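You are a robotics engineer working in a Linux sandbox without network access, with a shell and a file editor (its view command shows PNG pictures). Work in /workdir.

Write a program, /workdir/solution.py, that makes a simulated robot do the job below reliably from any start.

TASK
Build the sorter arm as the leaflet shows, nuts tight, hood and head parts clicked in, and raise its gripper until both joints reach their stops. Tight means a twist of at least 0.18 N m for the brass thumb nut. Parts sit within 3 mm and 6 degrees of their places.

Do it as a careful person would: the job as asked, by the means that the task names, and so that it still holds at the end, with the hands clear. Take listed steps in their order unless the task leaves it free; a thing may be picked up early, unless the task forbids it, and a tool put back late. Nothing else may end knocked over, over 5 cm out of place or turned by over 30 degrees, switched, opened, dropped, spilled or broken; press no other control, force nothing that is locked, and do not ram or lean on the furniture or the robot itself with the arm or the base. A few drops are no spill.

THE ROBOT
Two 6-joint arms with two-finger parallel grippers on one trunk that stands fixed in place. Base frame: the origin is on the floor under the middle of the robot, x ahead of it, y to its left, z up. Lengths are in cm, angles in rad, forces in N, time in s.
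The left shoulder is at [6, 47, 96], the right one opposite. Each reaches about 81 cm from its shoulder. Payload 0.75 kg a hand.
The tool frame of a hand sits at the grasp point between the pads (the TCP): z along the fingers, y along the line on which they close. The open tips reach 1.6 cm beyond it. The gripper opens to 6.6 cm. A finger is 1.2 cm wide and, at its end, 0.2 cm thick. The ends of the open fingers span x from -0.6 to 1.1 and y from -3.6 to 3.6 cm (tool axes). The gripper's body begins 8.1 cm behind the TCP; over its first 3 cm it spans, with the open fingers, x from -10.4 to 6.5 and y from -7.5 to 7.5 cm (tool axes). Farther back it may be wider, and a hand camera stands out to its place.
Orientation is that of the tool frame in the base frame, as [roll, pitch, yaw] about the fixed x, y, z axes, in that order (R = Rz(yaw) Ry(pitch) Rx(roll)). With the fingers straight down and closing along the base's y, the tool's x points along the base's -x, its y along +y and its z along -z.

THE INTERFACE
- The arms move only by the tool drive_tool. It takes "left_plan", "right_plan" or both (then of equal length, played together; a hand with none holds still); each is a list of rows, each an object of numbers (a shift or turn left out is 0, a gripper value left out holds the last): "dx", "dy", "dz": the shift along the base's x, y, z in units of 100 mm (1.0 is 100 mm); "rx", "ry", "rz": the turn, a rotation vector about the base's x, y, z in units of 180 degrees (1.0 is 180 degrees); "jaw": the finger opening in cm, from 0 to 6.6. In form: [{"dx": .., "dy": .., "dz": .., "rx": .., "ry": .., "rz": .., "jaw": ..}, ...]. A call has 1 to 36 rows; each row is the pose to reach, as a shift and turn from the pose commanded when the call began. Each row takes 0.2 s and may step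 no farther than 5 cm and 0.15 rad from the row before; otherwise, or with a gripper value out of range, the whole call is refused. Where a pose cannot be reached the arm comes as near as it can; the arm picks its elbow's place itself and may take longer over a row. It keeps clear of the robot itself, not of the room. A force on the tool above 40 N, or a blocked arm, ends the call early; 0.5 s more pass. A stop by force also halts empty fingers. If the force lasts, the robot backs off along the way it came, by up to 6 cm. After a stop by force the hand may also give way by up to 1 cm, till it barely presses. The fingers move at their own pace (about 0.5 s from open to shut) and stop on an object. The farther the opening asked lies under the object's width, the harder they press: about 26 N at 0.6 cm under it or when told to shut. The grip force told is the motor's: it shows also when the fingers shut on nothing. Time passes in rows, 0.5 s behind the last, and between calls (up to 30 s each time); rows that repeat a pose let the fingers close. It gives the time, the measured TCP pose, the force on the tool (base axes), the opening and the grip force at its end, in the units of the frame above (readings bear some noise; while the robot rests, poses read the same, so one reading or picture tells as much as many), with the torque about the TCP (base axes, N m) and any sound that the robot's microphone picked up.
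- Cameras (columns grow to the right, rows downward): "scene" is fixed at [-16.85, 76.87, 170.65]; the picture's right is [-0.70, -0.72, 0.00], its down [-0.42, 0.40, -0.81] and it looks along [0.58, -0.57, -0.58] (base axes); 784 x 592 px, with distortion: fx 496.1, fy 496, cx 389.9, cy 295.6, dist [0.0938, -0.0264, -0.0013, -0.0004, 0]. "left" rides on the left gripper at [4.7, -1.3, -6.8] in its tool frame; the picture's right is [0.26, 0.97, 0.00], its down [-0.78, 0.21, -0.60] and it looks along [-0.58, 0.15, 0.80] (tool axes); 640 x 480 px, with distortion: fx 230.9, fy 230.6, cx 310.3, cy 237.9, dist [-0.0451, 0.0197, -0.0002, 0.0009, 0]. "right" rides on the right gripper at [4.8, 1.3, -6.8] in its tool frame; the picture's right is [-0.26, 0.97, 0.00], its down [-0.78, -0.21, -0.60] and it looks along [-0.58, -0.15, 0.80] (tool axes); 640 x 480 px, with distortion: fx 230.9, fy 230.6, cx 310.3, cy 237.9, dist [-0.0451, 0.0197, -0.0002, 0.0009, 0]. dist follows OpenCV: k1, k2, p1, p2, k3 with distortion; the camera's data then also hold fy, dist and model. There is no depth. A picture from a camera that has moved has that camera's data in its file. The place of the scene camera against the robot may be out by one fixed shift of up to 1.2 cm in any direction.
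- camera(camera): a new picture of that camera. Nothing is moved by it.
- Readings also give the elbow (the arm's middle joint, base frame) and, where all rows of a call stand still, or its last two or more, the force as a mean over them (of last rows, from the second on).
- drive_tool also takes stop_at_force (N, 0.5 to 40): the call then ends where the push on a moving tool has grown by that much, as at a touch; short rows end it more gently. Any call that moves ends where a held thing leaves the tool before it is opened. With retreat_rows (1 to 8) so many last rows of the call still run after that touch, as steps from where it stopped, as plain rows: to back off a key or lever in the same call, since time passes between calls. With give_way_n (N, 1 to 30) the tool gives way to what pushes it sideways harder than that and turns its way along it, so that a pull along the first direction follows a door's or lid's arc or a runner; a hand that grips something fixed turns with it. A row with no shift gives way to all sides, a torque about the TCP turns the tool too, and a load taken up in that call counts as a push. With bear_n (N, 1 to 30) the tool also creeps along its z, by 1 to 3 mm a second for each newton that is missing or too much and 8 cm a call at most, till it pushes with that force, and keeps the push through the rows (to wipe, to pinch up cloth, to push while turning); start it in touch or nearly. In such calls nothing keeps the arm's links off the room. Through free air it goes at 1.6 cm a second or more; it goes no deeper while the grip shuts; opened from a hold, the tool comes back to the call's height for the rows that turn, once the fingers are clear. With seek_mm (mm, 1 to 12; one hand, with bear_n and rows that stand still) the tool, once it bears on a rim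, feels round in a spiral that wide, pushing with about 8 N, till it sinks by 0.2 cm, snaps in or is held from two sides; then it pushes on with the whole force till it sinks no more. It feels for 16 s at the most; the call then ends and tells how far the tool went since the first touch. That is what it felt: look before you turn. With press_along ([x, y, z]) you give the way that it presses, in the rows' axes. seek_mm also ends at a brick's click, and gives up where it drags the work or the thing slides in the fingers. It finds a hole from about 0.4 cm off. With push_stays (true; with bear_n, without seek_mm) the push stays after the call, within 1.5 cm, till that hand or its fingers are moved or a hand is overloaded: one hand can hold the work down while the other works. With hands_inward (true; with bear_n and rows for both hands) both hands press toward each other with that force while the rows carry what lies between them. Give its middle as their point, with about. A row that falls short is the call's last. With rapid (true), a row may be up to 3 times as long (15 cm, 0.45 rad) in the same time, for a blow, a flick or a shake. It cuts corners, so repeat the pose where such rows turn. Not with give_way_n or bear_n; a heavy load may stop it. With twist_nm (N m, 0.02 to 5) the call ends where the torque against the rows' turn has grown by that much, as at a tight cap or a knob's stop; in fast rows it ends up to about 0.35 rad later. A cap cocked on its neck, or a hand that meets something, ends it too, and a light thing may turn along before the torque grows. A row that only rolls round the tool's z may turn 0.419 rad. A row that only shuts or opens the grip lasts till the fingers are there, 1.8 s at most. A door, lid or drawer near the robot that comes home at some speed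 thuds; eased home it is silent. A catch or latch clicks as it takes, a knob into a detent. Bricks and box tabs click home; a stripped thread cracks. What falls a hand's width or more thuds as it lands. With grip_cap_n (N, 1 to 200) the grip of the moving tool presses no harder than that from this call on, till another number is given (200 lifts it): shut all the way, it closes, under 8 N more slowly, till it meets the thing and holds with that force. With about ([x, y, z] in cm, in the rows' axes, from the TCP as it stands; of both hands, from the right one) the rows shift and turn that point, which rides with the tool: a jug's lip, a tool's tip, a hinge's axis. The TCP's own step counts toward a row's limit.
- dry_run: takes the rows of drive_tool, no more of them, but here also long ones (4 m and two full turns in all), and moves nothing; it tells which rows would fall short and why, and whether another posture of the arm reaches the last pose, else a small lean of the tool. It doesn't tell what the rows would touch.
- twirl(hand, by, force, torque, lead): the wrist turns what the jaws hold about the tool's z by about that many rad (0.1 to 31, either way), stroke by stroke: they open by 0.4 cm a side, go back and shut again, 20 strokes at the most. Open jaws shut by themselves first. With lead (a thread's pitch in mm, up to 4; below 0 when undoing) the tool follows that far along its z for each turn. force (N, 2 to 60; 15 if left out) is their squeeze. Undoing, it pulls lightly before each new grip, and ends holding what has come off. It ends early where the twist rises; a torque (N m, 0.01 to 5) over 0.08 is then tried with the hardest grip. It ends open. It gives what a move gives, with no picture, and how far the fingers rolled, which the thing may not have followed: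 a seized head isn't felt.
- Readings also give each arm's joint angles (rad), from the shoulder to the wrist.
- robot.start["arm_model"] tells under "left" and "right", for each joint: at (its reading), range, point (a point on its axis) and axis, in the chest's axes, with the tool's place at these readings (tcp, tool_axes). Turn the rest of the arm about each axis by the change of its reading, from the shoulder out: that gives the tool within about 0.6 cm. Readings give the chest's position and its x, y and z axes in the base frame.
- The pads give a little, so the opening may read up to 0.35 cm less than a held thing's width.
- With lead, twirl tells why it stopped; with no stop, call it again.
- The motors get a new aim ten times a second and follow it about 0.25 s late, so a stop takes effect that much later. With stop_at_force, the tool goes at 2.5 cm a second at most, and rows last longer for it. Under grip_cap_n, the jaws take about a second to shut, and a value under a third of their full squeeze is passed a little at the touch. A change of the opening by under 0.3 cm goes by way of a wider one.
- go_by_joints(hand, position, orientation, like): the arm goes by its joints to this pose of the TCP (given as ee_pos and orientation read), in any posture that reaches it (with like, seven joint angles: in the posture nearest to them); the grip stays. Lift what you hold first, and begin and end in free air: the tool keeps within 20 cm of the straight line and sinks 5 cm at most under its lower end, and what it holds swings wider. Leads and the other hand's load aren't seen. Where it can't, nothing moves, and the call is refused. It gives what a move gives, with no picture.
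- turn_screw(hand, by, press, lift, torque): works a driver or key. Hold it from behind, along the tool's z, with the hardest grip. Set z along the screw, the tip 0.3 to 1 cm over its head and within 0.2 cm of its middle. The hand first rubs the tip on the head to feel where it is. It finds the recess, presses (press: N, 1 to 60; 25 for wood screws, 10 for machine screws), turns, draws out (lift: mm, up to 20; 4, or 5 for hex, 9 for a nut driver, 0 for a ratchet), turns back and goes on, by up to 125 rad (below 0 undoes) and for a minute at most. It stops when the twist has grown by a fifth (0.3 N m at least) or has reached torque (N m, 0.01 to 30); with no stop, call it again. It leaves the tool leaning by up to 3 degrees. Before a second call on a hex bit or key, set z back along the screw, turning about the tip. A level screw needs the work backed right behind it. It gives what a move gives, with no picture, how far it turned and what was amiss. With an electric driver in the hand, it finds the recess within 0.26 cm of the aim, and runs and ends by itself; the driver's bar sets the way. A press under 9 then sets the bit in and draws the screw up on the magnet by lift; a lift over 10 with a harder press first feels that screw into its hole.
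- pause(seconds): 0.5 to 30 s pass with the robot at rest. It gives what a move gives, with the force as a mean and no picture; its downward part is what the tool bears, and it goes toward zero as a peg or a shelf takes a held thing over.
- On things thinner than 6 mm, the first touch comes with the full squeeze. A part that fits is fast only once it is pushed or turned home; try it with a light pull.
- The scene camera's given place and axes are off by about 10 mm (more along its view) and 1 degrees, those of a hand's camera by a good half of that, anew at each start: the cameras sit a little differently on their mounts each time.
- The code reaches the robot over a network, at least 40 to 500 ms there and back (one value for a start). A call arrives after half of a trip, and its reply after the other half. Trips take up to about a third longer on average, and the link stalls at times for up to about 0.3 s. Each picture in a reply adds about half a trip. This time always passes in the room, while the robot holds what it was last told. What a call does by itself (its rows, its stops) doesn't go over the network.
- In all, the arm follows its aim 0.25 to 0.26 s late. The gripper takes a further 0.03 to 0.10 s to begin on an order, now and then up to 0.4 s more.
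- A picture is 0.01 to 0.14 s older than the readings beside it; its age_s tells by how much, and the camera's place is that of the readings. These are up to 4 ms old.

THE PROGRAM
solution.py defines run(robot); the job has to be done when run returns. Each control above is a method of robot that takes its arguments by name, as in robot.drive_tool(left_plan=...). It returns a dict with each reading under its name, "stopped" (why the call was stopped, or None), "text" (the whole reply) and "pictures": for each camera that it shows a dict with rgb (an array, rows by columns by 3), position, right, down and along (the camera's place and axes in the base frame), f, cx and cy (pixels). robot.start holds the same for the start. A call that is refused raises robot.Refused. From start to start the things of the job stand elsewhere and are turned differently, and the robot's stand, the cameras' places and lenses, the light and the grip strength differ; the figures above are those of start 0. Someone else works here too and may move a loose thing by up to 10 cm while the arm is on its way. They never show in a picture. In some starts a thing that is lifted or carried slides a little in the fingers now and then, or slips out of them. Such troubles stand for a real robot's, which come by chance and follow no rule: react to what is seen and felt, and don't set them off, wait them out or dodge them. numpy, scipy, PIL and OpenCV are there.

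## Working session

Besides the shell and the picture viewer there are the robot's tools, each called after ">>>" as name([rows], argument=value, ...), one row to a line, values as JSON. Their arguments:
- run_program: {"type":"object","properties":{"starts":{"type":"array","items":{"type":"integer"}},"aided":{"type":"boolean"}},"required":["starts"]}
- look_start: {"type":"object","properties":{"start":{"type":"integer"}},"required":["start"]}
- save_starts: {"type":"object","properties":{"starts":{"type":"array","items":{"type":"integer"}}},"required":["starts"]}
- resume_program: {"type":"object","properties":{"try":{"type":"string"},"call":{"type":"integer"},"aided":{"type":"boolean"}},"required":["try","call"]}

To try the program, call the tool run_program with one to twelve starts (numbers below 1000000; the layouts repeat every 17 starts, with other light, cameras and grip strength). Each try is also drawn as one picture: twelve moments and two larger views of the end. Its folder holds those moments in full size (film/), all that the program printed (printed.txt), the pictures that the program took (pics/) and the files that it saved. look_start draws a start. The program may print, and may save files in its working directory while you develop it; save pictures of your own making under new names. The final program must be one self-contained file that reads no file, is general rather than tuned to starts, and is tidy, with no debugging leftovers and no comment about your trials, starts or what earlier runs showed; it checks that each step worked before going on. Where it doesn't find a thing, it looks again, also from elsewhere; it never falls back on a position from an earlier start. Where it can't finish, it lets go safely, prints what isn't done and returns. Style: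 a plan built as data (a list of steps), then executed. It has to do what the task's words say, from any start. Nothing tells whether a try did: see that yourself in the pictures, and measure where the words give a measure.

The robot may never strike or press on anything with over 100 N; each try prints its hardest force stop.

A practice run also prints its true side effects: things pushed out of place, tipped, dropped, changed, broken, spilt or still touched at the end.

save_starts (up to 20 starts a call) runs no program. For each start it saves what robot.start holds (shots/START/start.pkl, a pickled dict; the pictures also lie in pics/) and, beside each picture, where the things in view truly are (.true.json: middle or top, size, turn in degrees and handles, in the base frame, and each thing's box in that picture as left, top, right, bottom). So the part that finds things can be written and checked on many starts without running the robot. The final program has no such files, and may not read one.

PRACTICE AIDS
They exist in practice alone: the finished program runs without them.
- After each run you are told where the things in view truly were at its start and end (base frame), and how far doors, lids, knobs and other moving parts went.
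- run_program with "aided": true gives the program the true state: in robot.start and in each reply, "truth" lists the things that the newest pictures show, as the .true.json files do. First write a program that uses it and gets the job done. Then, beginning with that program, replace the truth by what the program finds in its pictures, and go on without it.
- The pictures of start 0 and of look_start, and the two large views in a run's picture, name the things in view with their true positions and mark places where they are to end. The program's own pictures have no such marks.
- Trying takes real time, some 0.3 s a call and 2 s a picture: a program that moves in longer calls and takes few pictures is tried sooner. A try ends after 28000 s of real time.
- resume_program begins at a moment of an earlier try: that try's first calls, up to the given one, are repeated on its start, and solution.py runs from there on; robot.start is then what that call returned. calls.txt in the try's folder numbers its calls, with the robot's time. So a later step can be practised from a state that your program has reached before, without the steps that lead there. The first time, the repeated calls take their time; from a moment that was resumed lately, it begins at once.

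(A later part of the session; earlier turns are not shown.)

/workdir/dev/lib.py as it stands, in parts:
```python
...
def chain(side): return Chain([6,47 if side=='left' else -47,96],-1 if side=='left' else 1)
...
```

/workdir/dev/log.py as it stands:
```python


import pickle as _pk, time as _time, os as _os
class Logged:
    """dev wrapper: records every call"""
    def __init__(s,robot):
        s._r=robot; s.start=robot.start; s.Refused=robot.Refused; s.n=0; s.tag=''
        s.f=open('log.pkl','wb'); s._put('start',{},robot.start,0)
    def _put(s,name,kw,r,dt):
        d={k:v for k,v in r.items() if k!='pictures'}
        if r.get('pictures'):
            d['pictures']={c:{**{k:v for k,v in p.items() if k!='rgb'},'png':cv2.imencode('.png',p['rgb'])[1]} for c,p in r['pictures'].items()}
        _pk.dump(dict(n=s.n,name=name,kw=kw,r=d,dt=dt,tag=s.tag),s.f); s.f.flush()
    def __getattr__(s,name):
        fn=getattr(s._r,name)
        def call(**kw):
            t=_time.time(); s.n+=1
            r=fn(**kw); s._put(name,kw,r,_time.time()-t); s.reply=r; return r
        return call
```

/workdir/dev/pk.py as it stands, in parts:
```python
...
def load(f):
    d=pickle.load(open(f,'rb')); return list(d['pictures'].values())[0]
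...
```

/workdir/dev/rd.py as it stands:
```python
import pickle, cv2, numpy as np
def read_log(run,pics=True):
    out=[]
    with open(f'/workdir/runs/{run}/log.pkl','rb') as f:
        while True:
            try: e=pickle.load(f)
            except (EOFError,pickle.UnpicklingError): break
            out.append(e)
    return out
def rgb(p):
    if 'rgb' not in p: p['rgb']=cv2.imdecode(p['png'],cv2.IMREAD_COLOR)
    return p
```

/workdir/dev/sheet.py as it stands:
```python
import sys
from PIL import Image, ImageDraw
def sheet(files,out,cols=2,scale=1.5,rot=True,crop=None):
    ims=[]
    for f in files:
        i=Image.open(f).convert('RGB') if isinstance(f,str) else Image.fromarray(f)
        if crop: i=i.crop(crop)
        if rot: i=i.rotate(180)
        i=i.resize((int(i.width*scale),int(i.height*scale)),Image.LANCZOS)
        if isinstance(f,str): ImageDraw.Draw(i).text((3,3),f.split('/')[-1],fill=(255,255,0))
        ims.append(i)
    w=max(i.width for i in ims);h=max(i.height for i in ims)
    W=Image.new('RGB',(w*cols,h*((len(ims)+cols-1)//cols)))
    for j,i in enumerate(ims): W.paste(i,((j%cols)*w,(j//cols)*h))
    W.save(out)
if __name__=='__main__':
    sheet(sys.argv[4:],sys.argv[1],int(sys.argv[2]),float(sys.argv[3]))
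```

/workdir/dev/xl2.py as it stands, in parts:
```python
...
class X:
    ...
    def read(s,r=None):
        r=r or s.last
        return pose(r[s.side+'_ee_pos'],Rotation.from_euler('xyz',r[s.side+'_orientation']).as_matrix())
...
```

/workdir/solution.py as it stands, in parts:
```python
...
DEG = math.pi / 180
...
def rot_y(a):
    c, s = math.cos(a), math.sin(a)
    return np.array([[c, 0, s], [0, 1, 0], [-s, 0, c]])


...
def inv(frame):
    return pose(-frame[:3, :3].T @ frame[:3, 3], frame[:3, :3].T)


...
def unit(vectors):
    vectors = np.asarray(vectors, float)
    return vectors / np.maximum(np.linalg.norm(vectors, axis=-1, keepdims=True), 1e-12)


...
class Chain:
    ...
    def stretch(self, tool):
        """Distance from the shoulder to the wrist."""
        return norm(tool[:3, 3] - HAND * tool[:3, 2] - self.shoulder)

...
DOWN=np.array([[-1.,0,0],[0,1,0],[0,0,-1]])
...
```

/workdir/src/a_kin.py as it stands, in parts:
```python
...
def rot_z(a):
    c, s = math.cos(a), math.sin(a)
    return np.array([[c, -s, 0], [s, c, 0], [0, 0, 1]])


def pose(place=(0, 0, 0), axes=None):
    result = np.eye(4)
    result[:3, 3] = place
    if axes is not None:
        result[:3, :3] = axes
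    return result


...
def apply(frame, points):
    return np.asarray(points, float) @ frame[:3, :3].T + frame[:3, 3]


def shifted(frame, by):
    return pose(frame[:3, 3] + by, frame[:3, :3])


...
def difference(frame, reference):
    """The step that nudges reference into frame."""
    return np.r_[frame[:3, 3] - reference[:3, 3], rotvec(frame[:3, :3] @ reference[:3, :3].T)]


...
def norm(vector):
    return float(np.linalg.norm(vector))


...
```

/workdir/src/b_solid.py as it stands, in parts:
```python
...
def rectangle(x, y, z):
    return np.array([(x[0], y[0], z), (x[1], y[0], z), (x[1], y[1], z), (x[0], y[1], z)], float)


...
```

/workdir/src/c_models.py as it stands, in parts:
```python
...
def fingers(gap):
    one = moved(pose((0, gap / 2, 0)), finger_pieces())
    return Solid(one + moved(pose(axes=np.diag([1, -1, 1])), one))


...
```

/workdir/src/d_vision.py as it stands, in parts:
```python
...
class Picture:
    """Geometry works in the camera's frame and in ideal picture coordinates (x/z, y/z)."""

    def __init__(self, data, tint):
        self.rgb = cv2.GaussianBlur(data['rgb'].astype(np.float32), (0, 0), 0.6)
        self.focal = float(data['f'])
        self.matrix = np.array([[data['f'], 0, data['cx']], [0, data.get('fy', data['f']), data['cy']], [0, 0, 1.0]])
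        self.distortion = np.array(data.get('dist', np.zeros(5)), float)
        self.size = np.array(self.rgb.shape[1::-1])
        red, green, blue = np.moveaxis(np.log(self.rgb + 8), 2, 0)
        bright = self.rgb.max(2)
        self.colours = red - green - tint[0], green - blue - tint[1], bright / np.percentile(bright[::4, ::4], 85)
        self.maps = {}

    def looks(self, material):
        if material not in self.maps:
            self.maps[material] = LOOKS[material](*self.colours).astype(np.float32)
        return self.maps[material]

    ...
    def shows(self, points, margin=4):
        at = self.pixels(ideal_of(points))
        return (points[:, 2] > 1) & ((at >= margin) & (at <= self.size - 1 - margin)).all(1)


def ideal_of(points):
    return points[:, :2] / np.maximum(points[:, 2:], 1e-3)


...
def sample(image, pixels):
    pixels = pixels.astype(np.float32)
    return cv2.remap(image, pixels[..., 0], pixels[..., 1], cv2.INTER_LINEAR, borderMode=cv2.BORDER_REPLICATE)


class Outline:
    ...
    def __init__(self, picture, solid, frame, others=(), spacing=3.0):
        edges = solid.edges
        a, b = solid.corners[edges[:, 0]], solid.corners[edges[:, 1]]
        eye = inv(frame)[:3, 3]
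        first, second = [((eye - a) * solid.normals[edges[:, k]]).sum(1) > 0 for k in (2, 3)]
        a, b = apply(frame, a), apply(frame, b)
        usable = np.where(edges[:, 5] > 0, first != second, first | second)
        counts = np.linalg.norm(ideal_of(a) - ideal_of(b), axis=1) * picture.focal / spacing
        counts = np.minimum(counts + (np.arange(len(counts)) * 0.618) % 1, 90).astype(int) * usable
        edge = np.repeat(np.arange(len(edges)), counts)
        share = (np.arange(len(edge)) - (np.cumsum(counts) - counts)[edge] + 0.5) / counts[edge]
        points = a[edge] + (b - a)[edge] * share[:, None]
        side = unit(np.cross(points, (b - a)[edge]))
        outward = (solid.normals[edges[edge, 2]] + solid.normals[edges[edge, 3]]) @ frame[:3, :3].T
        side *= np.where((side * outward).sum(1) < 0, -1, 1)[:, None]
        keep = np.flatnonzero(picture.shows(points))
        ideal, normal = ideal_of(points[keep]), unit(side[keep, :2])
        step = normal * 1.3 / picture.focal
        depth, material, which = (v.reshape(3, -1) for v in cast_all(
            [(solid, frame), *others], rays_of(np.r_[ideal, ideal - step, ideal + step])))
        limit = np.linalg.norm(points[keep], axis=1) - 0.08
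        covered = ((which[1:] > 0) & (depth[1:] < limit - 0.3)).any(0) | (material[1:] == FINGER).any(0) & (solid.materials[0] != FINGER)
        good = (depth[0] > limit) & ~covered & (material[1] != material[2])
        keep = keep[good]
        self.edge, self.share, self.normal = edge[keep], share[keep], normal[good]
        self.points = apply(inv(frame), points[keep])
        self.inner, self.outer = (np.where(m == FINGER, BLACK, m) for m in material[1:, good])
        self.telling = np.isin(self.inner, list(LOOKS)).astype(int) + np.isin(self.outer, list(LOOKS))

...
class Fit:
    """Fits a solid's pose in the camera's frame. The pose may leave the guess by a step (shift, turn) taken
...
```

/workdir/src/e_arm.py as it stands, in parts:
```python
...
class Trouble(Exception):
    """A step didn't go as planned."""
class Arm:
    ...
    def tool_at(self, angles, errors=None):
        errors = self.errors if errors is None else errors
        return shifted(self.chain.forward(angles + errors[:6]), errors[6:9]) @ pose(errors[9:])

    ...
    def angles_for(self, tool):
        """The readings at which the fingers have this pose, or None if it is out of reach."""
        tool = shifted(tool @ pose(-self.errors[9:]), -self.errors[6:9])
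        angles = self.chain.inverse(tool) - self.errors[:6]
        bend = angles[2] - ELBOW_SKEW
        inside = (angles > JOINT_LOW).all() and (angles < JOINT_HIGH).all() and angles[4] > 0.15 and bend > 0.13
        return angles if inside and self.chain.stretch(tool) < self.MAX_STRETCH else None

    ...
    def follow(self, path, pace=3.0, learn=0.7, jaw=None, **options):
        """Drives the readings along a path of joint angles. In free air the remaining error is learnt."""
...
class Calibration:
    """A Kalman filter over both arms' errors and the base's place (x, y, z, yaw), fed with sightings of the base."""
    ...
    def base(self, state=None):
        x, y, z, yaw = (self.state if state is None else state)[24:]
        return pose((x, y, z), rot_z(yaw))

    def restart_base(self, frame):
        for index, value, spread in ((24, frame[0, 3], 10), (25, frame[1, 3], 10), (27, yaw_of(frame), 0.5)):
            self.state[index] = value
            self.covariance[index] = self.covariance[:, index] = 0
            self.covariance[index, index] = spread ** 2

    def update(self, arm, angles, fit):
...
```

```bash
cd /workdir && python - <<'E'
p='src/d_vision.py'; s=open(p).read()
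s=s.replace('''    def __init__(self, data, tint):
''','''    def __init__(self, data, tint=None):
''').replace('''        bright = self.rgb.max(2)
        self.colours = red - green - tint[0], green - blue - tint[1], bright / np.percentile(bright[::4, ::4], 85)
''','''        bright = self.rgb.max(2)
        warm, sunny, light = red - green, green - blue, bright / np.percentile(bright[::4, ::4], 85)
        if tint is None:
            desk = (light > 0.8) & (np.hypot(warm, sunny) < 0.55)
            tint = np.median(warm[desk]), np.median(sunny[desk])
        self.tint = tint
        self.colours = warm - tint[0], sunny - tint[1], light
''').replace('''        good = (depth[0] > limit) & ~covered & (material[1] != material[2])
''','''        good = (depth[0] > limit) & ~covered & (material[1] != material[2]) & (material[1:] != PLAIN).all(0)
''')
open(p,'w').write(s)
E
cat > src/f_world.py <<'E'


# ---------------------------------------------------------------- what is on the desk

@dataclass(eq=False)
class Thing:
    kind: str
    solid: Solid
    frame: np.ndarray
    seated: bool = False


class View:
    """A hand camera's picture, with the arm's readings at that moment."""

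    def __init__(self, arm, data, tint):
        self.arm, self.angles, self.gap = arm, arm.angles, round(arm.gap, 2)
        self.picture = Picture(data, tint)

    @property
    def eye(self):
        return self.arm.tool_at(self.angles) @ self.arm.mount

    def blockers(self, things=()):
        into = inv(self.eye)
        return [(fingers(self.gap), inv(self.arm.mount))] + [(thing.solid, into @ thing.frame) for thing in things]

    def onto(self, pixels, height):
        """Where the pixels' rays meet a level plane."""
        eye = self.eye
        rays = self.picture.rays(pixels) @ eye[:3, :3].T
        return eye[:3, 3] + rays * ((height - eye[2, 3]) / np.minimum(rays[:, 2:], -1e-3))


def fit_mount(view):
    """The camera's place on the hand, from the outline of the fingers."""
    mount = view.arm.mount
    fits = [Fit(view.picture, fingers(view.gap), inv(shifted(mount, (x, 0, z))), inv(mount), [0.6] * 3 + [0.005] * 3,
                search=36, reaches=(12, 10, 8, 5, 3)) for x in (-0.4, 0.4) for z in (-0.7, 0, 0.7)]
    return max(fits, key=lambda fit: fit.score)


def base_guesses(view, count=8):
    """Places on the desk at which the base's orange pieces would best cover the picture's orange."""
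    orange = cv2.GaussianBlur(view.picture.looks(ORANGE), (0, 0), 5)
    orange = np.minimum(orange, 0.3) - 0.5 * np.minimum(cv2.GaussianBlur(orange, (0, 0), 18), 0.3)
    marks = np.array([middle for middle, material in zip(BASE.middles, BASE.materials) if material == ORANGE])
    marks = np.r_[marks, rectangle((PAD_X - 2, PAD_X + 2), (FRONT_Y - 1, FRONT_Y + 1), 1.9)]
    places = np.array([(x, y, DESK) for x in np.arange(25, 66, 1.2) for y in np.arange(-25, 32, 1.2)])
    into, found = inv(view.eye), []
    for yaw in np.arange(0, 360, 6) * DEG:
        points = apply(into, (places[:, None] + marks @ rot_z(yaw).T).reshape(-1, 3))
        pixels = view.picture.pixels(ideal_of(points)).reshape(len(places), -1, 2)
        scores = (sample(orange, pixels) * view.picture.shows(points).reshape(len(places), -1)).sum(1)
        found += [(scores[k], pose(places[k], rot_z(yaw))) for k in np.argsort(-scores)[:12]]
    guesses = []
    for _, frame in sorted(found, key=lambda item: -item[0]):
        if all(norm(difference(frame, other) * (1, 1, 1, 0, 0, 12)) > 2.4 for other in guesses):
            guesses.append(frame)
            if len(guesses) == count:
                break
    return guesses


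class Bench:
    """The robot's arms and all that is known about the things in front of them."""

    def __init__(self, robot):
        self.robot = robot
        self.arms = [Arm(robot, 'left'), Arm(robot, 'right')]
        self.calibration = Calibration(self.arms)
        self.tints = {}
        self.base = Thing('base', BASE, self.calibration.base())
        self.parts = []

    def look(self, arm):
        data = self.robot.camera(camera=arm.side)['pictures'][arm.side]
        view = View(arm, data, self.tints.get(arm.side))
        self.tints[arm.side] = view.picture.tint
        return view

    def move_base(self, frame):
        carried = frame @ inv(self.base.frame)
        for thing in [self.base] + [part for part in self.parts if part.seated]:
            thing.frame = carried @ thing.frame

    def accept_base(self, view, fit):
        self.calibration.update(view.arm, view.angles, fit)
        self.move_base(self.calibration.base())

    def search_base(self, view):
        """Looks for the base anywhere in the picture."""
        fits = []
        for frame in base_guesses(view):
            guess = inv(view.eye) @ frame
            fits.append(Fit(view.picture, BASE, guess, guess, [2, 2, 2, 0.08, 0.08, 0.1], view.blockers(),
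                            search=10, reaches=(10, 8, 6, 5, 4, 3, 2)))
        fit = max(fits, key=lambda each: each.found)
        if fit.score < 0.4 or fit.found < 50:
            return None
        self.calibration.restart_base(view.eye @ fit.frame)
        self.accept_base(view, fit)
        return fit

    def sight_base(self, view):
        """Fits the base near its known place and refines the calibration."""
        guess = inv(view.eye) @ self.calibration.base()
        blockers = view.blockers([part for part in self.parts if part.seated or part is view.arm.held])
        fits = []
        for search, reaches in ((0, (6, 4, 3, 2)), (21, (10, 8, 6, 4, 3, 2)), (39, (12, 10, 8, 6, 4, 3, 2))):
            fits.append(Fit(view.picture, BASE, guess, inv(view.arm.mount), [0.8] * 3 + [0.04] * 3, blockers, search, reaches))
            if fits[-1].score > 0.6:
                break
        fit = max(fits, key=lambda each: each.found)
        if fit.score < 0.4 or fit.found < 30:
            return None
        self.accept_base(view, fit)
        return fit
E
cd dev && cat > t1.py <<'E'
from lib import *
class Fake:
    def __init__(s,start): s.start=start
    def camera(s,camera): return s.start
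res=[];ims=[]
for n in range(17):
    r=pickle.load(open(f'../shots/{n}/start.pkl','rb'))
    tr=[t for t in json.load(open(f'../shots/{n}/pics/000_scene.true.json'))['things'] if t['name']=='sorter arm base'][0]
    for k in (0,1):
        b=Bench(Fake(r)); a=b.arms[k]; v=b.look(a); t=time.time()
        m=fit_mount(v); a.mount=inv(m.frame); t1=time.time()
        f=b.search_base(v)
        s=b.calibration.state
        print(n,a.side[0],np.array(v.picture.tint),f'mount {m.score:.2f} {t1-t:.1f}s', 'none' if f is None else f'{f.score:.2f} {f.found:.0f} err {s[24]-tr["centre"][0]:.1f} {s[25]-tr["centre"][1]:.1f} {s[27]/DEG-tr["yaw"]:.1f}',f'{time.time()-t1:.1f}s')
E
python t1.py
```

```text
0 l [0.03 0.06] mount 0.83 0.2s 0.72 265 err 0.9 -0.6 -1.8 1.2s
0 r [0.08 0.08] mount 0.89 0.2s 0.76 224 err 2.0 -1.4 -2.5 1.2s
1 l [0.05 0.06] mount 0.85 0.2s 0.61 163 err 0.1 -1.0 -1.3 1.1s
1 r [0.09 0.11] mount 0.80 0.2s 0.67 364 err 1.4 -0.2 -0.1 1.1s
2 l [0.03 0.07] mount 0.95 0.2s 0.83 470 err 1.7 1.2 0.7 1.1s
2 r [0.04 0.08] mount 0.84 0.2s 0.73 651 err -0.7 1.7 2.1 1.3s
3 l [0.09 0.13] mount 0.85 0.2s 0.81 548 err -0.3 -0.3 1.2 1.3s
3 r [0.08 0.11] mount 0.93 0.2s 0.78 414 err -0.2 -0.1 -1.5 1.3s
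4 l [0.07 0.07] mount 0.82 0.2s 0.69 231 err 0.2 -1.4 -2.3 1.2s
4 r [0.01 0.05] mount 0.97 0.2s 0.80 593 err -1.1 1.1 2.4 1.3s
5 l [-0.03  0.04] mount 0.86 0.2s 0.65 276 err 0.4 0.5 0.3 1.3s
5 r [0.02 0.06] mount 0.87 0.2s 0.63 220 err 1.5 -3.1 -6.1 1.4s
6 l [0.02 0.03] mount 0.95 0.2s 0.84 858 err 0.3 0.4 0.9 1.4s
6 r [0.11 0.08] mount 0.85 0.2s 0.72 441 err -0.1 1.0 2.4 1.3s
7 l [0.11 0.13] mount 0.96 0.2s 0.70 618 err 0.1 0.7 1.4 1.4s
7 r [0.12 0.12] mount 0.91 0.2s 0.71 504 err 1.8 -0.9 -2.0 1.2s
8 l [0.1  0.13] mount 0.94 0.2s 0.69 234 err 0.2 -0.4 -0.7 1.0s
8 r [0.11 0.13] mount 0.97 0.2s 0.71 351 err -1.2 0.9 0.9 1.4s
9 l [0.06 0.11] mount 0.83 0.2s 0.71 333 err -0.2 -1.2 -2.4 1.2s
9 r [0.1  0.12] mount 0.83 0.2s 0.74 650 err 0.3 -0.1 -0.2 1.2s
10 l [0.03 0.06] mount 0.87 0.2s none 1.2s
10 r [0.05 0.08] mount 0.93 0.2s 0.74 479 err -0.8 0.6 0.4 1.1s
11 l [0.04 0.02] mount 0.79 0.3s 0.63 241 err 1.6 0.7 1.1 1.1s
11 r [0.08 0.05] mount 0.91 0.2s 0.64 223 err 0.4 -0.2 -0.3 1.0s
12 l [0.13 0.12] mount 0.95 0.2s 0.87 483 err 0.6 0.5 -2.5 1.3s
12 r [0.13 0.12] mount 0.83 0.2s 0.72 564 err -0.8 0.9 1.1 1.2s
13 l [0.12 0.12] mount 0.85 0.2s 0.81 716 err -0.3 -0.5 -0.1 1.0s
13 r [0.12 0.15] mount 0.88 0.2s 0.83 451 err 2.5 -1.3 -4.2 1.2s
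14 l [0.11 0.08] mount 0.89 0.2s 0.84 414 err 1.1 -0.2 2.8 1.1s
14 r [0.07 0.1 ] mount 0.97 0.2s 0.84 637 err -0.4 0.6 0.2 1.2s
15 l [0.09 0.11] mount 0.88 0.2s 0.79 430 err 0.9 -0.1 -1.2 1.1s
15 r [0.07 0.09] mount 0.86 0.2s 0.77 393 err -0.9 0.0 0.0 1.2s
16 l [0.1  0.15] mount 0.85 0.2s 0.76 591 err 1.6 0.2 4.4 1.2s
16 r [0.09 0.13] mount 0.79 0.2s 0.78 682 err 0.5 -0.8 1.4 1.2s
```

```bash
cd /workdir && cat > dev/e7.py <<'E'


def stance(arm, place, heading, lean):
    tool = pose(place, rot_z(heading * DEG) @ rot_y(-lean * DEG) @ DOWN)
    for _ in range(40):
        angles = arm.angles_for(tool)
        if angles is not None and arm.chain.stretch(tool) < 59:
            return angles
        tool = shifted(tool, unit((arm.chain.shoulder - tool[:3, 3]) * (1, 1, 0)))
    raise Trouble('no stance')

def run(robot):
    robot = Logged(robot)
    b = Bench(robot)
    for a in b.arms:
        a.follow([stance(a, (26, 20 * a.sign + 3, 105), 0, 15)], jaw=6.6)
    known = False
    for a in b.arms:
        robot.tag = 'first'
        v = b.look(a); m = fit_mount(v); a.mount = inv(m.frame)
        f = (known and b.sight_base(v)) or b.search_base(v)
        known = known or bool(f)
        print(a.side[0], f'm {m.score:.2f}', f and f'{f.score:.2f}', end=' ')
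    for a in b.arms:
        for dx, dy, heading, lean in ((-11, 26, 0, 12), (-1, 44, -90, 0), (-11, 47, 0, 12), (-1, 24, 90, 0)):
            robot.tag = 'survey'
            x, y = b.base.frame[:2, 3]
            a.follow([stance(a, (x + dx, y + dy * a.sign, 100), heading * a.sign, lean)])
            v = b.look(a); f = b.sight_base(v)
            print(f and f'{f.score:.2f}', end=' ')
    print()
E
cat > mk.sh <<'E'
#!/bin/bash
# usage: mk.sh <letters> <dev files...>
cd /workdir; L=$1; shift
cat $(for c in $(echo $L | fold -w1); do ls src/${c}_*.py; done) dev/log.py $(for f in "$@"; do echo dev/$f.py; done) > solution.py
python -m py_compile solution.py && wc -l solution.py
E
chmod +x mk.sh; ./mk.sh abcdef e7
```

```text
920 solution.py
```

>>> run_program(starts=[17,18,19,20,21,22,23,24,25], aided=true)

```text
start 17: the program ran to its end; ended at 35 s after 20 calls; force stops 0; side effects: none; picture: runs/009_start17/film.png
truly, at the start (base frame, cm): sorter arm base middle [51.5, 11.0, 81.4], turned -90.0 degrees; large servo middle [45.1, 55.1, 76.6], turned 104.0 degrees; servo strap middle [54.1, 49.5, 76.5], turned -90.0 degrees; large servo middle [45.8, 37.2, 76.6], turned 84.0 degrees; servo strap middle [59.1, 49.5, 76.5], turned -90.0 degrees; turret servo middle [46.5, -15.0, 78.4], turned -90.0 degrees; servo board middle [58.9, -39.1, 76.5], turned 91.0 degrees; battery pack middle [47.6, -21.9, 76.4], turned 89.0 degrees; brass thumb nut middle [59.2, 61.9, 75.7], turned -137.0 degrees; brass thumb nut middle [54.2, 36.1, 76.1], turned -117.0 degrees; board hood middle [57.3, -25.5, 76.9], turned -90.0 degrees; wrist servo middle [43.1, -42.4, 76.6], turned -125.0 degrees; wrist camera middle [53.3, -33.0, 77.6], turned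 -11.0 degrees; claw gripper middle [44.5, -34.0, 76.5], turned -95.0 degrees; forearm middle [52.5, 3.2, 87.8], turned to -0.0 degrees (shut 0.0, open 25.0); upper arm middle [52.5, 15.2, 89.7], turned to -0.0 degrees (shut 0.0, open 30.0)
truly, at the end (base frame, cm): sorter arm base middle [51.5, 11.0, 81.4], turned -90.0 degrees; large servo middle [45.1, 55.1, 76.6], turned 104.0 degrees; servo strap middle [54.1, 49.5, 76.5], turned -90.0 degrees; large servo middle [45.8, 37.2, 76.6], turned 84.0 degrees; servo strap middle [59.1, 49.5, 76.5], turned -90.0 degrees; turret servo middle [46.5, -15.0, 78.4], turned -90.0 degrees; servo board middle [58.9, -39.1, 76.5], turned 91.0 degrees; battery pack middle [47.6, -21.9, 76.4], turned 89.0 degrees; brass thumb nut middle [59.2, 61.9, 75.7], turned -137.0 degrees; brass thumb nut middle [54.2, 36.1, 76.1], turned -117.0 degrees; board hood middle [57.3, -25.5, 76.9], turned -90.0 degrees; wrist servo middle [43.1, -42.4, 76.6], turned -125.0 degrees; wrist camera middle [53.3, -33.0, 77.6], turned -11.0 degrees; claw gripper middle [44.5, -34.0, 76.5], turned -95.0 degrees; forearm middle [52.5, 3.2, 87.8], turned to -0.0 degrees (shut 0.0, open 25.0); upper arm middle [52.5, 15.2, 89.7], turned to -0.0 degrees (shut 0.0, open 30.0)
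truly, parts that move: forearm turns from 0 (shut) to 25 (open) degrees: -0 at the start, -0 to -0 on the way, -0 at the end; upper arm turns from 0 (shut) to 30 (open) degrees: -0 at the start, -0 to -0 on the way, -0 at the end
l m 0.78 0.80 r m 0.77 0.63 0.83 0.53 0.63 0.72 0.80 0.66 0.63 0.76

start 18: the program ran to its end; ended at 33 s after 20 calls; force stops 0; side effects: none; picture: runs/009_start18/film.png
truly, at the start (base frame, cm): sorter arm base middle [51.5, 6.1, 81.4], turned -90.0 degrees; large servo middle [47.1, 48.6, 76.6], turned -32.0 degrees; servo strap middle [53.7, 44.5, 76.5], turned -90.0 degrees; large servo middle [45.5, 35.5, 76.6], turned 90.0 degrees; servo strap middle [58.7, 44.5, 76.5], turned -90.0 degrees; turret servo middle [46.5, -20.0, 78.4], turned -90.0 degrees; servo board middle [57.0, -21.3, 77.0], turned -90.0 degrees; battery pack middle [48.4, -28.1, 76.4], turned 53.0 degrees; brass thumb nut middle [58.3, 34.2, 76.1], turned 162.0 degrees; brass thumb nut middle [54.4, 54.6, 75.9], turned 22.0 degrees; board hood middle [57.3, -30.5, 76.9], turned -90.0 degrees; wrist servo middle [38.9, -31.7, 76.6], turned 146.0 degrees; wrist camera middle [48.9, -46.4, 77.2], turned -101.0 degrees; claw gripper middle [48.7, -37.6, 76.5], turned -90.0 degrees; forearm middle [52.5, -1.8, 87.8], turned to -0.0 degrees (shut 0.0, open 25.0); upper arm middle [52.5, 10.2, 89.7], turned to -0.0 degrees (shut 0.0, open 30.0)
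truly, at the end (base frame, cm): sorter arm base middle [51.5, 6.1, 81.4], turned -90.0 degrees; large servo middle [47.1, 48.6, 76.6], turned -32.0 degrees; servo strap middle [53.7, 44.5, 76.5], turned -90.0 degrees; large servo middle [45.5, 35.5, 76.6], turned 90.0 degrees; servo strap middle [58.7, 44.5, 76.5], turned -90.0 degrees; turret servo middle [46.5, -20.0, 78.4], turned -90.0 degrees; servo board middle [57.0, -21.3, 77.0], turned -90.0 degrees; battery pack middle [48.4, -28.1, 76.4], turned 53.0 degrees; brass thumb nut middle [58.3, 34.2, 76.1], turned 162.0 degrees; brass thumb nut middle [54.4, 54.6, 75.9], turned 22.0 degrees; board hood middle [57.3, -30.5, 76.9], turned -90.0 degrees; wrist servo middle [38.9, -31.7, 76.6], turned 146.0 degrees; wrist camera middle [48.9, -46.4, 77.2], turned -101.0 degrees; claw gripper middle [48.7, -37.6, 76.5], turned -90.0 degrees; forearm middle [52.5, -1.8, 87.8], turned to -0.0 degrees (shut 0.0, open 25.0); upper arm middle [52.5, 10.2, 89.7], turned to -0.0 degrees (shut 0.0, open 30.0)
truly, parts that move: forearm turns from 0 (shut) to 25 (open) degrees: -0 at the start, -0 to -0 on the way, -0 at the end; upper arm turns from 0 (shut) to 30 (open) degrees: -0 at the start, -0 to -0 on the way, -0 at the end
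l m 0.68 None r m 0.83 0.82 0.85 None 0.62 0.76 0.87 0.55 0.66 0.87

start 19: the program ran to its end; ended at 40 s after 20 calls; force stops 0; side effects: none; picture: runs/009_start19/film.png
truly, at the start (base frame, cm): sorter arm base middle [43.3, -3.5, 81.4], turned -90.0 degrees; large servo middle [43.3, 35.5, 76.6], turned 2.0 degrees; servo strap middle [49.1, 34.5, 76.5], turned -90.0 degrees; large servo middle [40.9, 25.5, 76.6], turned 90.0 degrees; servo strap middle [54.1, 34.5, 76.5], turned -90.0 degrees; turret servo middle [51.7, -60.4, 78.0], turned -117.0 degrees; servo board middle [52.0, -31.3, 77.0], turned -90.0 degrees; battery pack middle [44.7, -34.4, 76.4], turned 123.0 degrees; brass thumb nut middle [33.4, 31.8, 75.7], turned 96.0 degrees; brass thumb nut middle [34.6, 40.5, 75.7], turned 136.0 degrees; board hood middle [52.3, -40.5, 76.9], turned -90.0 degrees; wrist servo middle [41.7, -56.8, 76.6], turned -42.0 degrees; wrist camera middle [55.0, -48.8, 77.6], turned 149.0 degrees; claw gripper middle [48.5, -48.5, 76.5], turned -178.0 degrees; forearm middle [44.3, -11.3, 87.8], turned to -0.0 degrees (shut 0.0, open 25.0); upper arm middle [44.3, 0.7, 89.7], turned to -0.0 degrees (shut 0.0, open 30.0)
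truly, at the end (base frame, cm): sorter arm base middle [43.3, -3.5, 81.4], turned -90.0 degrees; large servo middle [43.3, 35.5, 76.6], turned 2.0 degrees; servo strap middle [49.1, 34.5, 76.5], turned -90.0 degrees; large servo middle [40.9, 25.5, 76.6], turned 90.0 degrees; servo strap middle [54.1, 34.5, 76.5], turned -90.0 degrees; turret servo middle [51.7, -60.4, 78.0], turned -117.0 degrees; servo board middle [52.0, -31.3, 77.0], turned -90.0 degrees; battery pack middle [44.7, -34.4, 76.4], turned 123.0 degrees; brass thumb nut middle [33.4, 31.8, 75.7], turned 96.0 degrees; brass thumb nut middle [34.6, 40.5, 75.7], turned 136.0 degrees; board hood middle [52.3, -40.5, 76.9], turned -90.0 degrees; wrist servo middle [41.7, -56.8, 76.6], turned -42.0 degrees; wrist camera middle [55.0, -48.8, 77.6], turned 149.0 degrees; claw gripper middle [48.5, -48.5, 76.5], turned -178.0 degrees; forearm middle [44.3, -11.3, 87.8], turned to -0.0 degrees (shut 0.0, open 25.0); upper arm middle [44.3, 0.7, 89.7], turned to -0.0 degrees (shut 0.0, open 30.0)
truly, parts that move: forearm turns from 0 (shut) to 25 (open) degrees: -0 at the start, -0 to -0 on the way, -0 at the end; upper arm turns from 0 (shut) to 30 (open) degrees: -0 at the start, -0 to -0 on the way, -0 at the end
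l m 0.82 None r m 0.90 0.71 0.88 0.70 0.68 0.62 0.82 0.50 None 0.71

start 20: the program ran to its end; ended at 33 s after 20 calls; force stops 0; side effects: none; picture: runs/009_start20/film.png
truly, at the start (base frame, cm): sorter arm base middle [46.5, 6.1, 81.4], turned -90.0 degrees; large servo middle [41.2, 48.2, 76.6], turned -92.0 degrees; servo strap middle [48.5, 45.8, 76.5], turned -92.0 degrees; large servo middle [40.4, 39.7, 76.6], turned -81.0 degrees; servo strap middle [53.5, 45.6, 76.5], turned -92.0 degrees; turret servo middle [41.5, -20.0, 78.4], turned -90.0 degrees; servo board middle [49.1, -20.3, 76.9], turned -70.0 degrees; battery pack middle [39.9, -28.5, 76.4], turned -90.0 degrees; brass thumb nut middle [32.2, 24.6, 75.7], turned -44.0 degrees; brass thumb nut middle [54.1, 31.8, 76.1], turned -86.0 degrees; board hood middle [49.0, -35.9, 76.9], turned 173.0 degrees; wrist servo middle [33.6, 11.6, 76.6], turned 148.0 degrees; wrist camera middle [38.4, -36.3, 77.6], turned 29.0 degrees; claw gripper middle [47.6, -47.5, 76.1], turned 170.0 degrees; forearm middle [47.5, -1.8, 87.8], turned to -0.0 degrees (shut 0.0, open 25.0); upper arm middle [47.5, 10.2, 89.7], turned to -0.0 degrees (shut 0.0, open 30.0)
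truly, at the end (base frame, cm): sorter arm base middle [46.5, 6.1, 81.4], turned -90.0 degrees; large servo middle [41.2, 48.2, 76.6], turned -92.0 degrees; servo strap middle [48.5, 45.8, 76.5], turned -92.0 degrees; large servo middle [40.4, 39.7, 76.6], turned -81.0 degrees; servo strap middle [53.5, 45.6, 76.5], turned -92.0 degrees; turret servo middle [41.5, -20.0, 78.4], turned -90.0 degrees; servo board middle [49.1, -20.3, 76.9], turned -70.0 degrees; battery pack middle [39.9, -28.5, 76.4], turned -90.0 degrees; brass thumb nut middle [32.2, 24.6, 75.7], turned -44.0 degrees; brass thumb nut middle [54.1, 31.8, 76.1], turned -86.0 degrees; board hood middle [49.0, -35.9, 76.9], turned 173.0 degrees; wrist servo middle [33.6, 11.6, 76.6], turned 148.0 degrees; wrist camera middle [38.4, -36.3, 77.6], turned 29.0 degrees; claw gripper middle [47.6, -47.5, 76.1], turned 170.0 degrees; forearm middle [47.5, -1.8, 87.8], turned to -0.0 degrees (shut 0.0, open 25.0); upper arm middle [47.5, 10.2, 89.7], turned to -0.0 degrees (shut 0.0, open 30.0)
truly, parts that move: forearm turns from 0 (shut) to 25 (open) degrees: -0 at the start, -0 to -0 on the way, -0 at the end; upper arm turns from 0 (shut) to 30 (open) degrees: -0 at the start, -0 to -0 on the way, -0 at the end
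l m 0.79 0.80 r m 0.83 0.78 0.82 0.55 0.80 0.70 0.82 0.61 0.70 0.86

start 21: the program ran to its end; ended at 40 s after 20 calls; force stops 0; side effects: none; picture: runs/009_start21/film.png
truly, at the start (base frame, cm): sorter arm base middle [41.5, 6.0, 81.4], turned -90.0 degrees; large servo middle [35.8, 49.3, 76.6], turned -90.0 degrees; servo strap middle [43.2, 47.1, 76.5], turned -90.0 degrees; large servo middle [34.2, 38.1, 76.6], turned 87.0 degrees; servo strap middle [48.2, 47.2, 76.5], turned -90.0 degrees; turret servo middle [33.3, -20.4, 78.4], turned -176.0 degrees; servo board middle [45.4, -17.6, 76.9], turned 141.0 degrees; battery pack middle [39.7, -29.7, 76.4], turned -90.0 degrees; brass thumb nut middle [45.3, 36.3, 76.1], turned -117.0 degrees; brass thumb nut middle [48.6, 31.3, 76.2], turned 84.0 degrees; board hood middle [39.6, -49.1, 76.5], turned -48.0 degrees; wrist servo middle [45.6, -37.8, 77.0], turned -130.0 degrees; wrist camera middle [47.0, -46.0, 77.2], turned 105.0 degrees; claw gripper middle [45.6, -30.2, 76.5], turned -96.0 degrees; upper arm middle [42.5, 10.2, 89.7], turned to -0.0 degrees (shut 0.0, open 30.0); forearm middle [42.5, -1.8, 87.8], turned to -0.0 degrees (shut 0.0, open 25.0)
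truly, at the end (base frame, cm): sorter arm base middle [41.5, 6.0, 81.4], turned -90.0 degrees; large servo middle [35.8, 49.3, 76.6], turned -90.0 degrees; servo strap middle [43.2, 47.1, 76.5], turned -90.0 degrees; large servo middle [34.2, 38.1, 76.6], turned 87.0 degrees; servo strap middle [48.2, 47.2, 76.5], turned -90.0 degrees; turret servo middle [33.3, -20.4, 78.4], turned -176.0 degrees; servo board middle [45.4, -17.6, 76.9], turned 141.0 degrees; battery pack middle [39.7, -29.7, 76.4], turned -90.0 degrees; brass thumb nut middle [45.3, 36.3, 76.1], turned -117.0 degrees; brass thumb nut middle [48.6, 31.3, 76.2], turned 84.0 degrees; board hood middle [39.6, -49.1, 76.5], turned -48.0 degrees; wrist servo middle [45.6, -37.8, 77.0], turned -130.0 degrees; wrist camera middle [47.0, -46.0, 77.2], turned 105.0 degrees; claw gripper middle [45.6, -30.2, 76.5], turned -96.0 degrees; forearm middle [42.5, -1.8, 87.8], turned to -0.0 degrees (shut 0.0, open 25.0); upper arm middle [42.5, 10.2, 89.7], turned to -0.0 degrees (shut 0.0, open 30.0)
truly, parts that move: upper arm turns from 0 (shut) to 30 (open) degrees: -0 at the start, -0 to -0 on the way, -0 at the end; forearm turns from 0 (shut) to 25 (open) degrees: -0 at the start, -0 to -0 on the way, -0 at the end
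l m 0.89 0.76 r m 0.73 0.79 0.86 0.42 0.69 0.63 0.79 0.64 0.61 0.65

start 22: the program ran to its end; ended at 32 s after 20 calls; force stops 0; side effects: none; picture: runs/009_start22/film.png
truly, at the start (base frame, cm): sorter arm base middle [51.5, 1.0, 81.4], turned -90.0 degrees; large servo middle [43.9, 43.9, 76.6], turned 150.0 degrees; servo strap middle [53.0, 41.6, 76.5], turned -91.0 degrees; large servo middle [44.8, 32.6, 76.6], turned 89.0 degrees; servo strap middle [58.0, 41.5, 76.5], turned -91.0 degrees; turret servo middle [45.2, -30.1, 78.4], turned 11.0 degrees; servo board middle [55.5, -25.4, 77.0], turned 148.0 degrees; battery pack middle [43.7, -54.3, 76.0], turned -20.0 degrees; brass thumb nut middle [46.6, 26.0, 76.2], turned -34.0 degrees; brass thumb nut middle [38.8, 18.3, 75.7], turned 110.0 degrees; board hood middle [54.1, -34.5, 76.9], turned 116.0 degrees; wrist servo middle [39.4, -25.5, 76.6], turned -84.0 degrees; wrist camera middle [42.7, -43.0, 77.6], turned -109.0 degrees; claw gripper middle [44.4, -37.6, 76.5], turned 178.0 degrees; upper arm middle [52.5, 5.2, 89.7], turned to -0.0 degrees (shut 0.0, open 30.0); forearm middle [52.5, -6.8, 87.8], turned to -0.0 degrees (shut 0.0, open 25.0)
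truly, at the end (base frame, cm): sorter arm base middle [51.5, 1.0, 81.4], turned -90.0 degrees; large servo middle [43.9, 43.9, 76.6], turned 150.0 degrees; servo strap middle [53.0, 41.6, 76.5], turned -91.0 degrees; large servo middle [44.8, 32.6, 76.6], turned 89.0 degrees; servo strap middle [58.0, 41.5, 76.5], turned -91.0 degrees; turret servo middle [45.2, -30.1, 78.4], turned 11.0 degrees; servo board middle [55.5, -25.4, 77.0], turned 148.0 degrees; battery pack middle [43.7, -54.3, 76.0], turned -20.0 degrees; brass thumb nut middle [46.6, 26.0, 76.2], turned -34.0 degrees; brass thumb nut middle [38.8, 18.3, 75.7], turned 110.0 degrees; board hood middle [54.1, -34.5, 76.9], turned 116.0 degrees; wrist servo middle [39.4, -25.5, 76.6], turned -84.0 degrees; wrist camera middle [42.7, -43.0, 77.6], turned -109.0 degrees; claw gripper middle [44.4, -37.6, 76.5], turned 178.0 degrees; forearm middle [52.5, -6.8, 87.8], turned to -0.0 degrees (shut 0.0, open 25.0); upper arm middle [52.5, 5.2, 89.7], turned to -0.0 degrees (shut 0.0, open 30.0)
truly, parts that move: upper arm turns from 0 (shut) to 30 (open) degrees: -0 at the start, -0 to -0 on the way, -0 at the end; forearm turns from 0 (shut) to 25 (open) degrees: -0 at the start, -0 to -0 on the way, -0 at the end
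l m 0.80 0.81 r m 0.88 0.79 0.87 0.61 0.75 0.71 0.83 0.64 0.71 0.79

start 23: the program ran to its end; ended at 36 s after 20 calls; force stops 0; side effects: none; picture: runs/009_start23/film.png
truly, at the start (base frame, cm): sorter arm base middle [41.5, 11.1, 81.4], turned -90.0 degrees; large servo middle [36.7, 50.3, 76.6], turned -91.0 degrees; servo strap middle [44.0, 48.0, 76.5], turned -91.0 degrees; large servo middle [38.5, 36.1, 76.6], turned 10.0 degrees; servo strap middle [49.0, 47.9, 76.5], turned -91.0 degrees; turret servo middle [38.9, -15.6, 78.4], turned -178.0 degrees; servo board middle [32.5, -35.9, 76.6], turned -88.0 degrees; battery pack middle [34.2, -23.6, 76.4], turned -91.0 degrees; brass thumb nut middle [42.4, 58.0, 75.9], turned -31.0 degrees; brass thumb nut middle [36.3, 43.4, 76.1], turned 148.0 degrees; board hood middle [46.5, -25.8, 76.9], turned -91.0 degrees; wrist servo middle [33.2, -15.0, 77.0], turned 47.0 degrees; wrist camera middle [37.2, -44.3, 77.2], turned -132.0 degrees; claw gripper middle [52.7, -41.6, 76.1], turned 38.0 degrees; upper arm middle [42.5, 15.2, 89.7], turned to -0.0 degrees (shut 0.0, open 30.0); forearm middle [42.5, 3.2, 87.8], turned to -0.0 degrees (shut 0.0, open 25.0)
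truly, at the end (base frame, cm): sorter arm base middle [41.5, 11.1, 81.4], turned -90.0 degrees; large servo middle [36.7, 50.3, 76.6], turned -91.0 degrees; servo strap middle [44.0, 48.0, 76.5], turned -91.0 degrees; large servo middle [38.5, 36.1, 76.6], turned 10.0 degrees; servo strap middle [49.0, 47.9, 76.5], turned -91.0 degrees; turret servo middle [38.9, -15.6, 78.4], turned -178.0 degrees; servo board middle [32.5, -35.9, 76.6], turned -88.0 degrees; battery pack middle [34.2, -23.6, 76.4], turned -91.0 degrees; brass thumb nut middle [42.4, 58.0, 75.9], turned -31.0 degrees; brass thumb nut middle [36.3, 43.4, 76.1], turned 148.0 degrees; board hood middle [46.5, -25.8, 76.9], turned -91.0 degrees; wrist servo middle [33.2, -15.0, 77.0], turned 47.0 degrees; wrist camera middle [37.2, -44.3, 77.2], turned -132.0 degrees; claw gripper middle [52.7, -41.6, 76.1], turned 38.0 degrees; forearm middle [42.5, 3.2, 87.8], turned to -0.0 degrees (shut 0.0, open 25.0); upper arm middle [42.5, 15.2, 89.7], turned to -0.0 degrees (shut 0.0, open 30.0)
truly, parts that move: upper arm turns from 0 (shut) to 30 (open) degrees: -0 at the start, -0 to -0 on the way, -0 at the end; forearm turns from 0 (shut) to 25 (open) degrees: -0 at the start, -0 to -0 on the way, -0 at the end
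l m 0.92 0.79 r m 0.72 0.77 0.88 0.45 0.69 0.58 0.92 0.56 0.66 0.74

start 24: the program ran to its end; ended at 34 s after 20 calls; force stops 0; side effects: none; picture: runs/009_start24/film.png
truly, at the start (base frame, cm): sorter arm base middle [41.5, 6.0, 81.4], turned -90.0 degrees; large servo middle [34.3, 49.0, 76.6], turned -121.0 degrees; servo strap middle [43.6, 47.8, 76.5], turned -95.0 degrees; large servo middle [34.5, 39.6, 76.6], turned 85.0 degrees; servo strap middle [48.5, 47.3, 76.5], turned -95.0 degrees; turret servo middle [38.3, -20.0, 78.4], turned -10.0 degrees; servo board middle [41.6, -44.3, 75.8], turned 7.0 degrees; battery pack middle [34.6, -28.1, 76.4], turned -89.0 degrees; brass thumb nut middle [39.9, 37.8, 76.1], turned 83.0 degrees; brass thumb nut middle [47.1, 31.9, 76.2], turned 105.0 degrees; board hood middle [46.6, -27.2, 76.9], turned 48.0 degrees; wrist servo middle [49.9, -18.9, 77.0], turned -179.0 degrees; wrist camera middle [48.2, -50.5, 77.2], turned 165.0 degrees; claw gripper middle [36.3, -37.2, 76.5], turned 151.0 degrees; upper arm middle [42.5, 10.2, 89.7], turned to -0.0 degrees (shut 0.0, open 30.0); forearm middle [42.5, -1.8, 87.8], turned to -0.0 degrees (shut 0.0, open 25.0)
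truly, at the end (base frame, cm): sorter arm base middle [41.5, 6.0, 81.4], turned -90.0 degrees; large servo middle [34.3, 49.0, 76.6], turned -121.0 degrees; servo strap middle [43.6, 47.8, 76.5], turned -95.0 degrees; large servo middle [34.5, 39.6, 76.6], turned 85.0 degrees; servo strap middle [48.5, 47.3, 76.5], turned -95.0 degrees; turret servo middle [38.3, -20.0, 78.4], turned -10.0 degrees; servo board middle [41.6, -44.3, 75.8], turned 7.0 degrees; battery pack middle [34.6, -28.1, 76.4], turned -89.0 degrees; brass thumb nut middle [39.9, 37.8, 76.1], turned 83.0 degrees; brass thumb nut middle [47.1, 31.9, 76.2], turned 105.0 degrees; board hood middle [46.6, -27.2, 76.9], turned 48.0 degrees; wrist servo middle [49.9, -18.9, 77.0], turned -179.0 degrees; wrist camera middle [48.2, -50.5, 77.2], turned 165.0 degrees; claw gripper middle [36.3, -37.2, 76.5], turned 151.0 degrees; forearm middle [42.5, -1.8, 87.8], turned to -0.0 degrees (shut 0.0, open 25.0); upper arm middle [42.5, 10.2, 89.7], turned to -0.0 degrees (shut 0.0, open 30.0)
truly, parts that move: upper arm turns from 0 (shut) to 30 (open) degrees: -0 at the start, -0 to -0 on the way, -0 at the end; forearm turns from 0 (shut) to 25 (open) degrees: -0 at the start, -0 to -0 on the way, -0 at the end
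l m 0.83 0.83 r m 0.86 0.78 0.88 0.56 0.63 0.67 0.85 0.56 0.69 0.79

start 25: the program ran to its end; ended at 35 s after 20 calls; force stops 0; side effects: none; picture: runs/009_start25/film.png
truly, at the start (base frame, cm): sorter arm base middle [46.5, 11.0, 81.4], turned -90.0 degrees; large servo middle [43.4, 49.4, 76.6], turned -100.0 degrees; servo strap middle [49.1, 49.5, 76.5], turned -90.0 degrees; large servo middle [40.9, 40.5, 76.6], turned 90.0 degrees; servo strap middle [54.1, 49.5, 76.5], turned -90.0 degrees; turret servo middle [48.0, -15.8, 78.4], turned -105.0 degrees; servo board middle [52.2, -33.3, 76.2], turned -22.0 degrees; battery pack middle [39.1, -21.2, 76.4], turned -104.0 degrees; brass thumb nut middle [34.7, 42.0, 75.7], turned 123.0 degrees; brass thumb nut middle [47.5, 40.4, 76.1], turned 12.0 degrees; board hood middle [52.3, -25.5, 76.9], turned -90.0 degrees; wrist servo middle [41.3, -42.4, 76.6], turned 27.0 degrees; wrist camera middle [46.0, -41.9, 77.2], turned -40.0 degrees; claw gripper middle [40.4, -35.6, 76.5], turned -177.0 degrees; upper arm middle [47.5, 15.2, 89.7], turned to -0.0 degrees (shut 0.0, open 30.0); forearm middle [47.5, 3.2, 87.8], turned to -0.0 degrees (shut 0.0, open 25.0)
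truly, at the end (base frame, cm): sorter arm base middle [46.5, 11.0, 81.4], turned -90.0 degrees; large servo middle [43.4, 49.4, 76.6], turned -100.0 degrees; servo strap middle [49.1, 49.5, 76.5], turned -90.0 degrees; large servo middle [40.9, 40.5, 76.6], turned 90.0 degrees; servo strap middle [54.1, 49.5, 76.5], turned -90.0 degrees; turret servo middle [48.0, -15.8, 78.4], turned -105.0 degrees; servo board middle [52.2, -33.3, 76.2], turned -22.0 degrees; battery pack middle [39.1, -21.2, 76.4], turned -104.0 degrees; brass thumb nut middle [34.7, 42.0, 75.7], turned 123.0 degrees; brass thumb nut middle [47.5, 40.4, 76.1], turned 12.0 degrees; board hood middle [52.3, -25.5, 76.9], turned -90.0 degrees; wrist servo middle [41.3, -42.4, 76.6], turned 27.0 degrees; wrist camera middle [46.0, -41.9, 77.2], turned -40.0 degrees; claw gripper middle [40.4, -35.6, 76.5], turned -177.0 degrees; forearm middle [47.5, 3.2, 87.8], turned to -0.0 degrees (shut 0.0, open 25.0); upper arm middle [47.5, 15.2, 89.7], turned to -0.0 degrees (shut 0.0, open 30.0)
truly, parts that move: upper arm turns from 0 (shut) to 30 (open) degrees: -0 at the start, -0 to -0 on the way, -0 at the end; forearm turns from 0 (shut) to 25 (open) degrees: -0 at the start, -0 to -0 on the way, -0 at the end
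l m 0.93 0.71 r m 0.65 0.84 0.78 None 0.54 0.53 0.79 0.61 0.58 0.64
```

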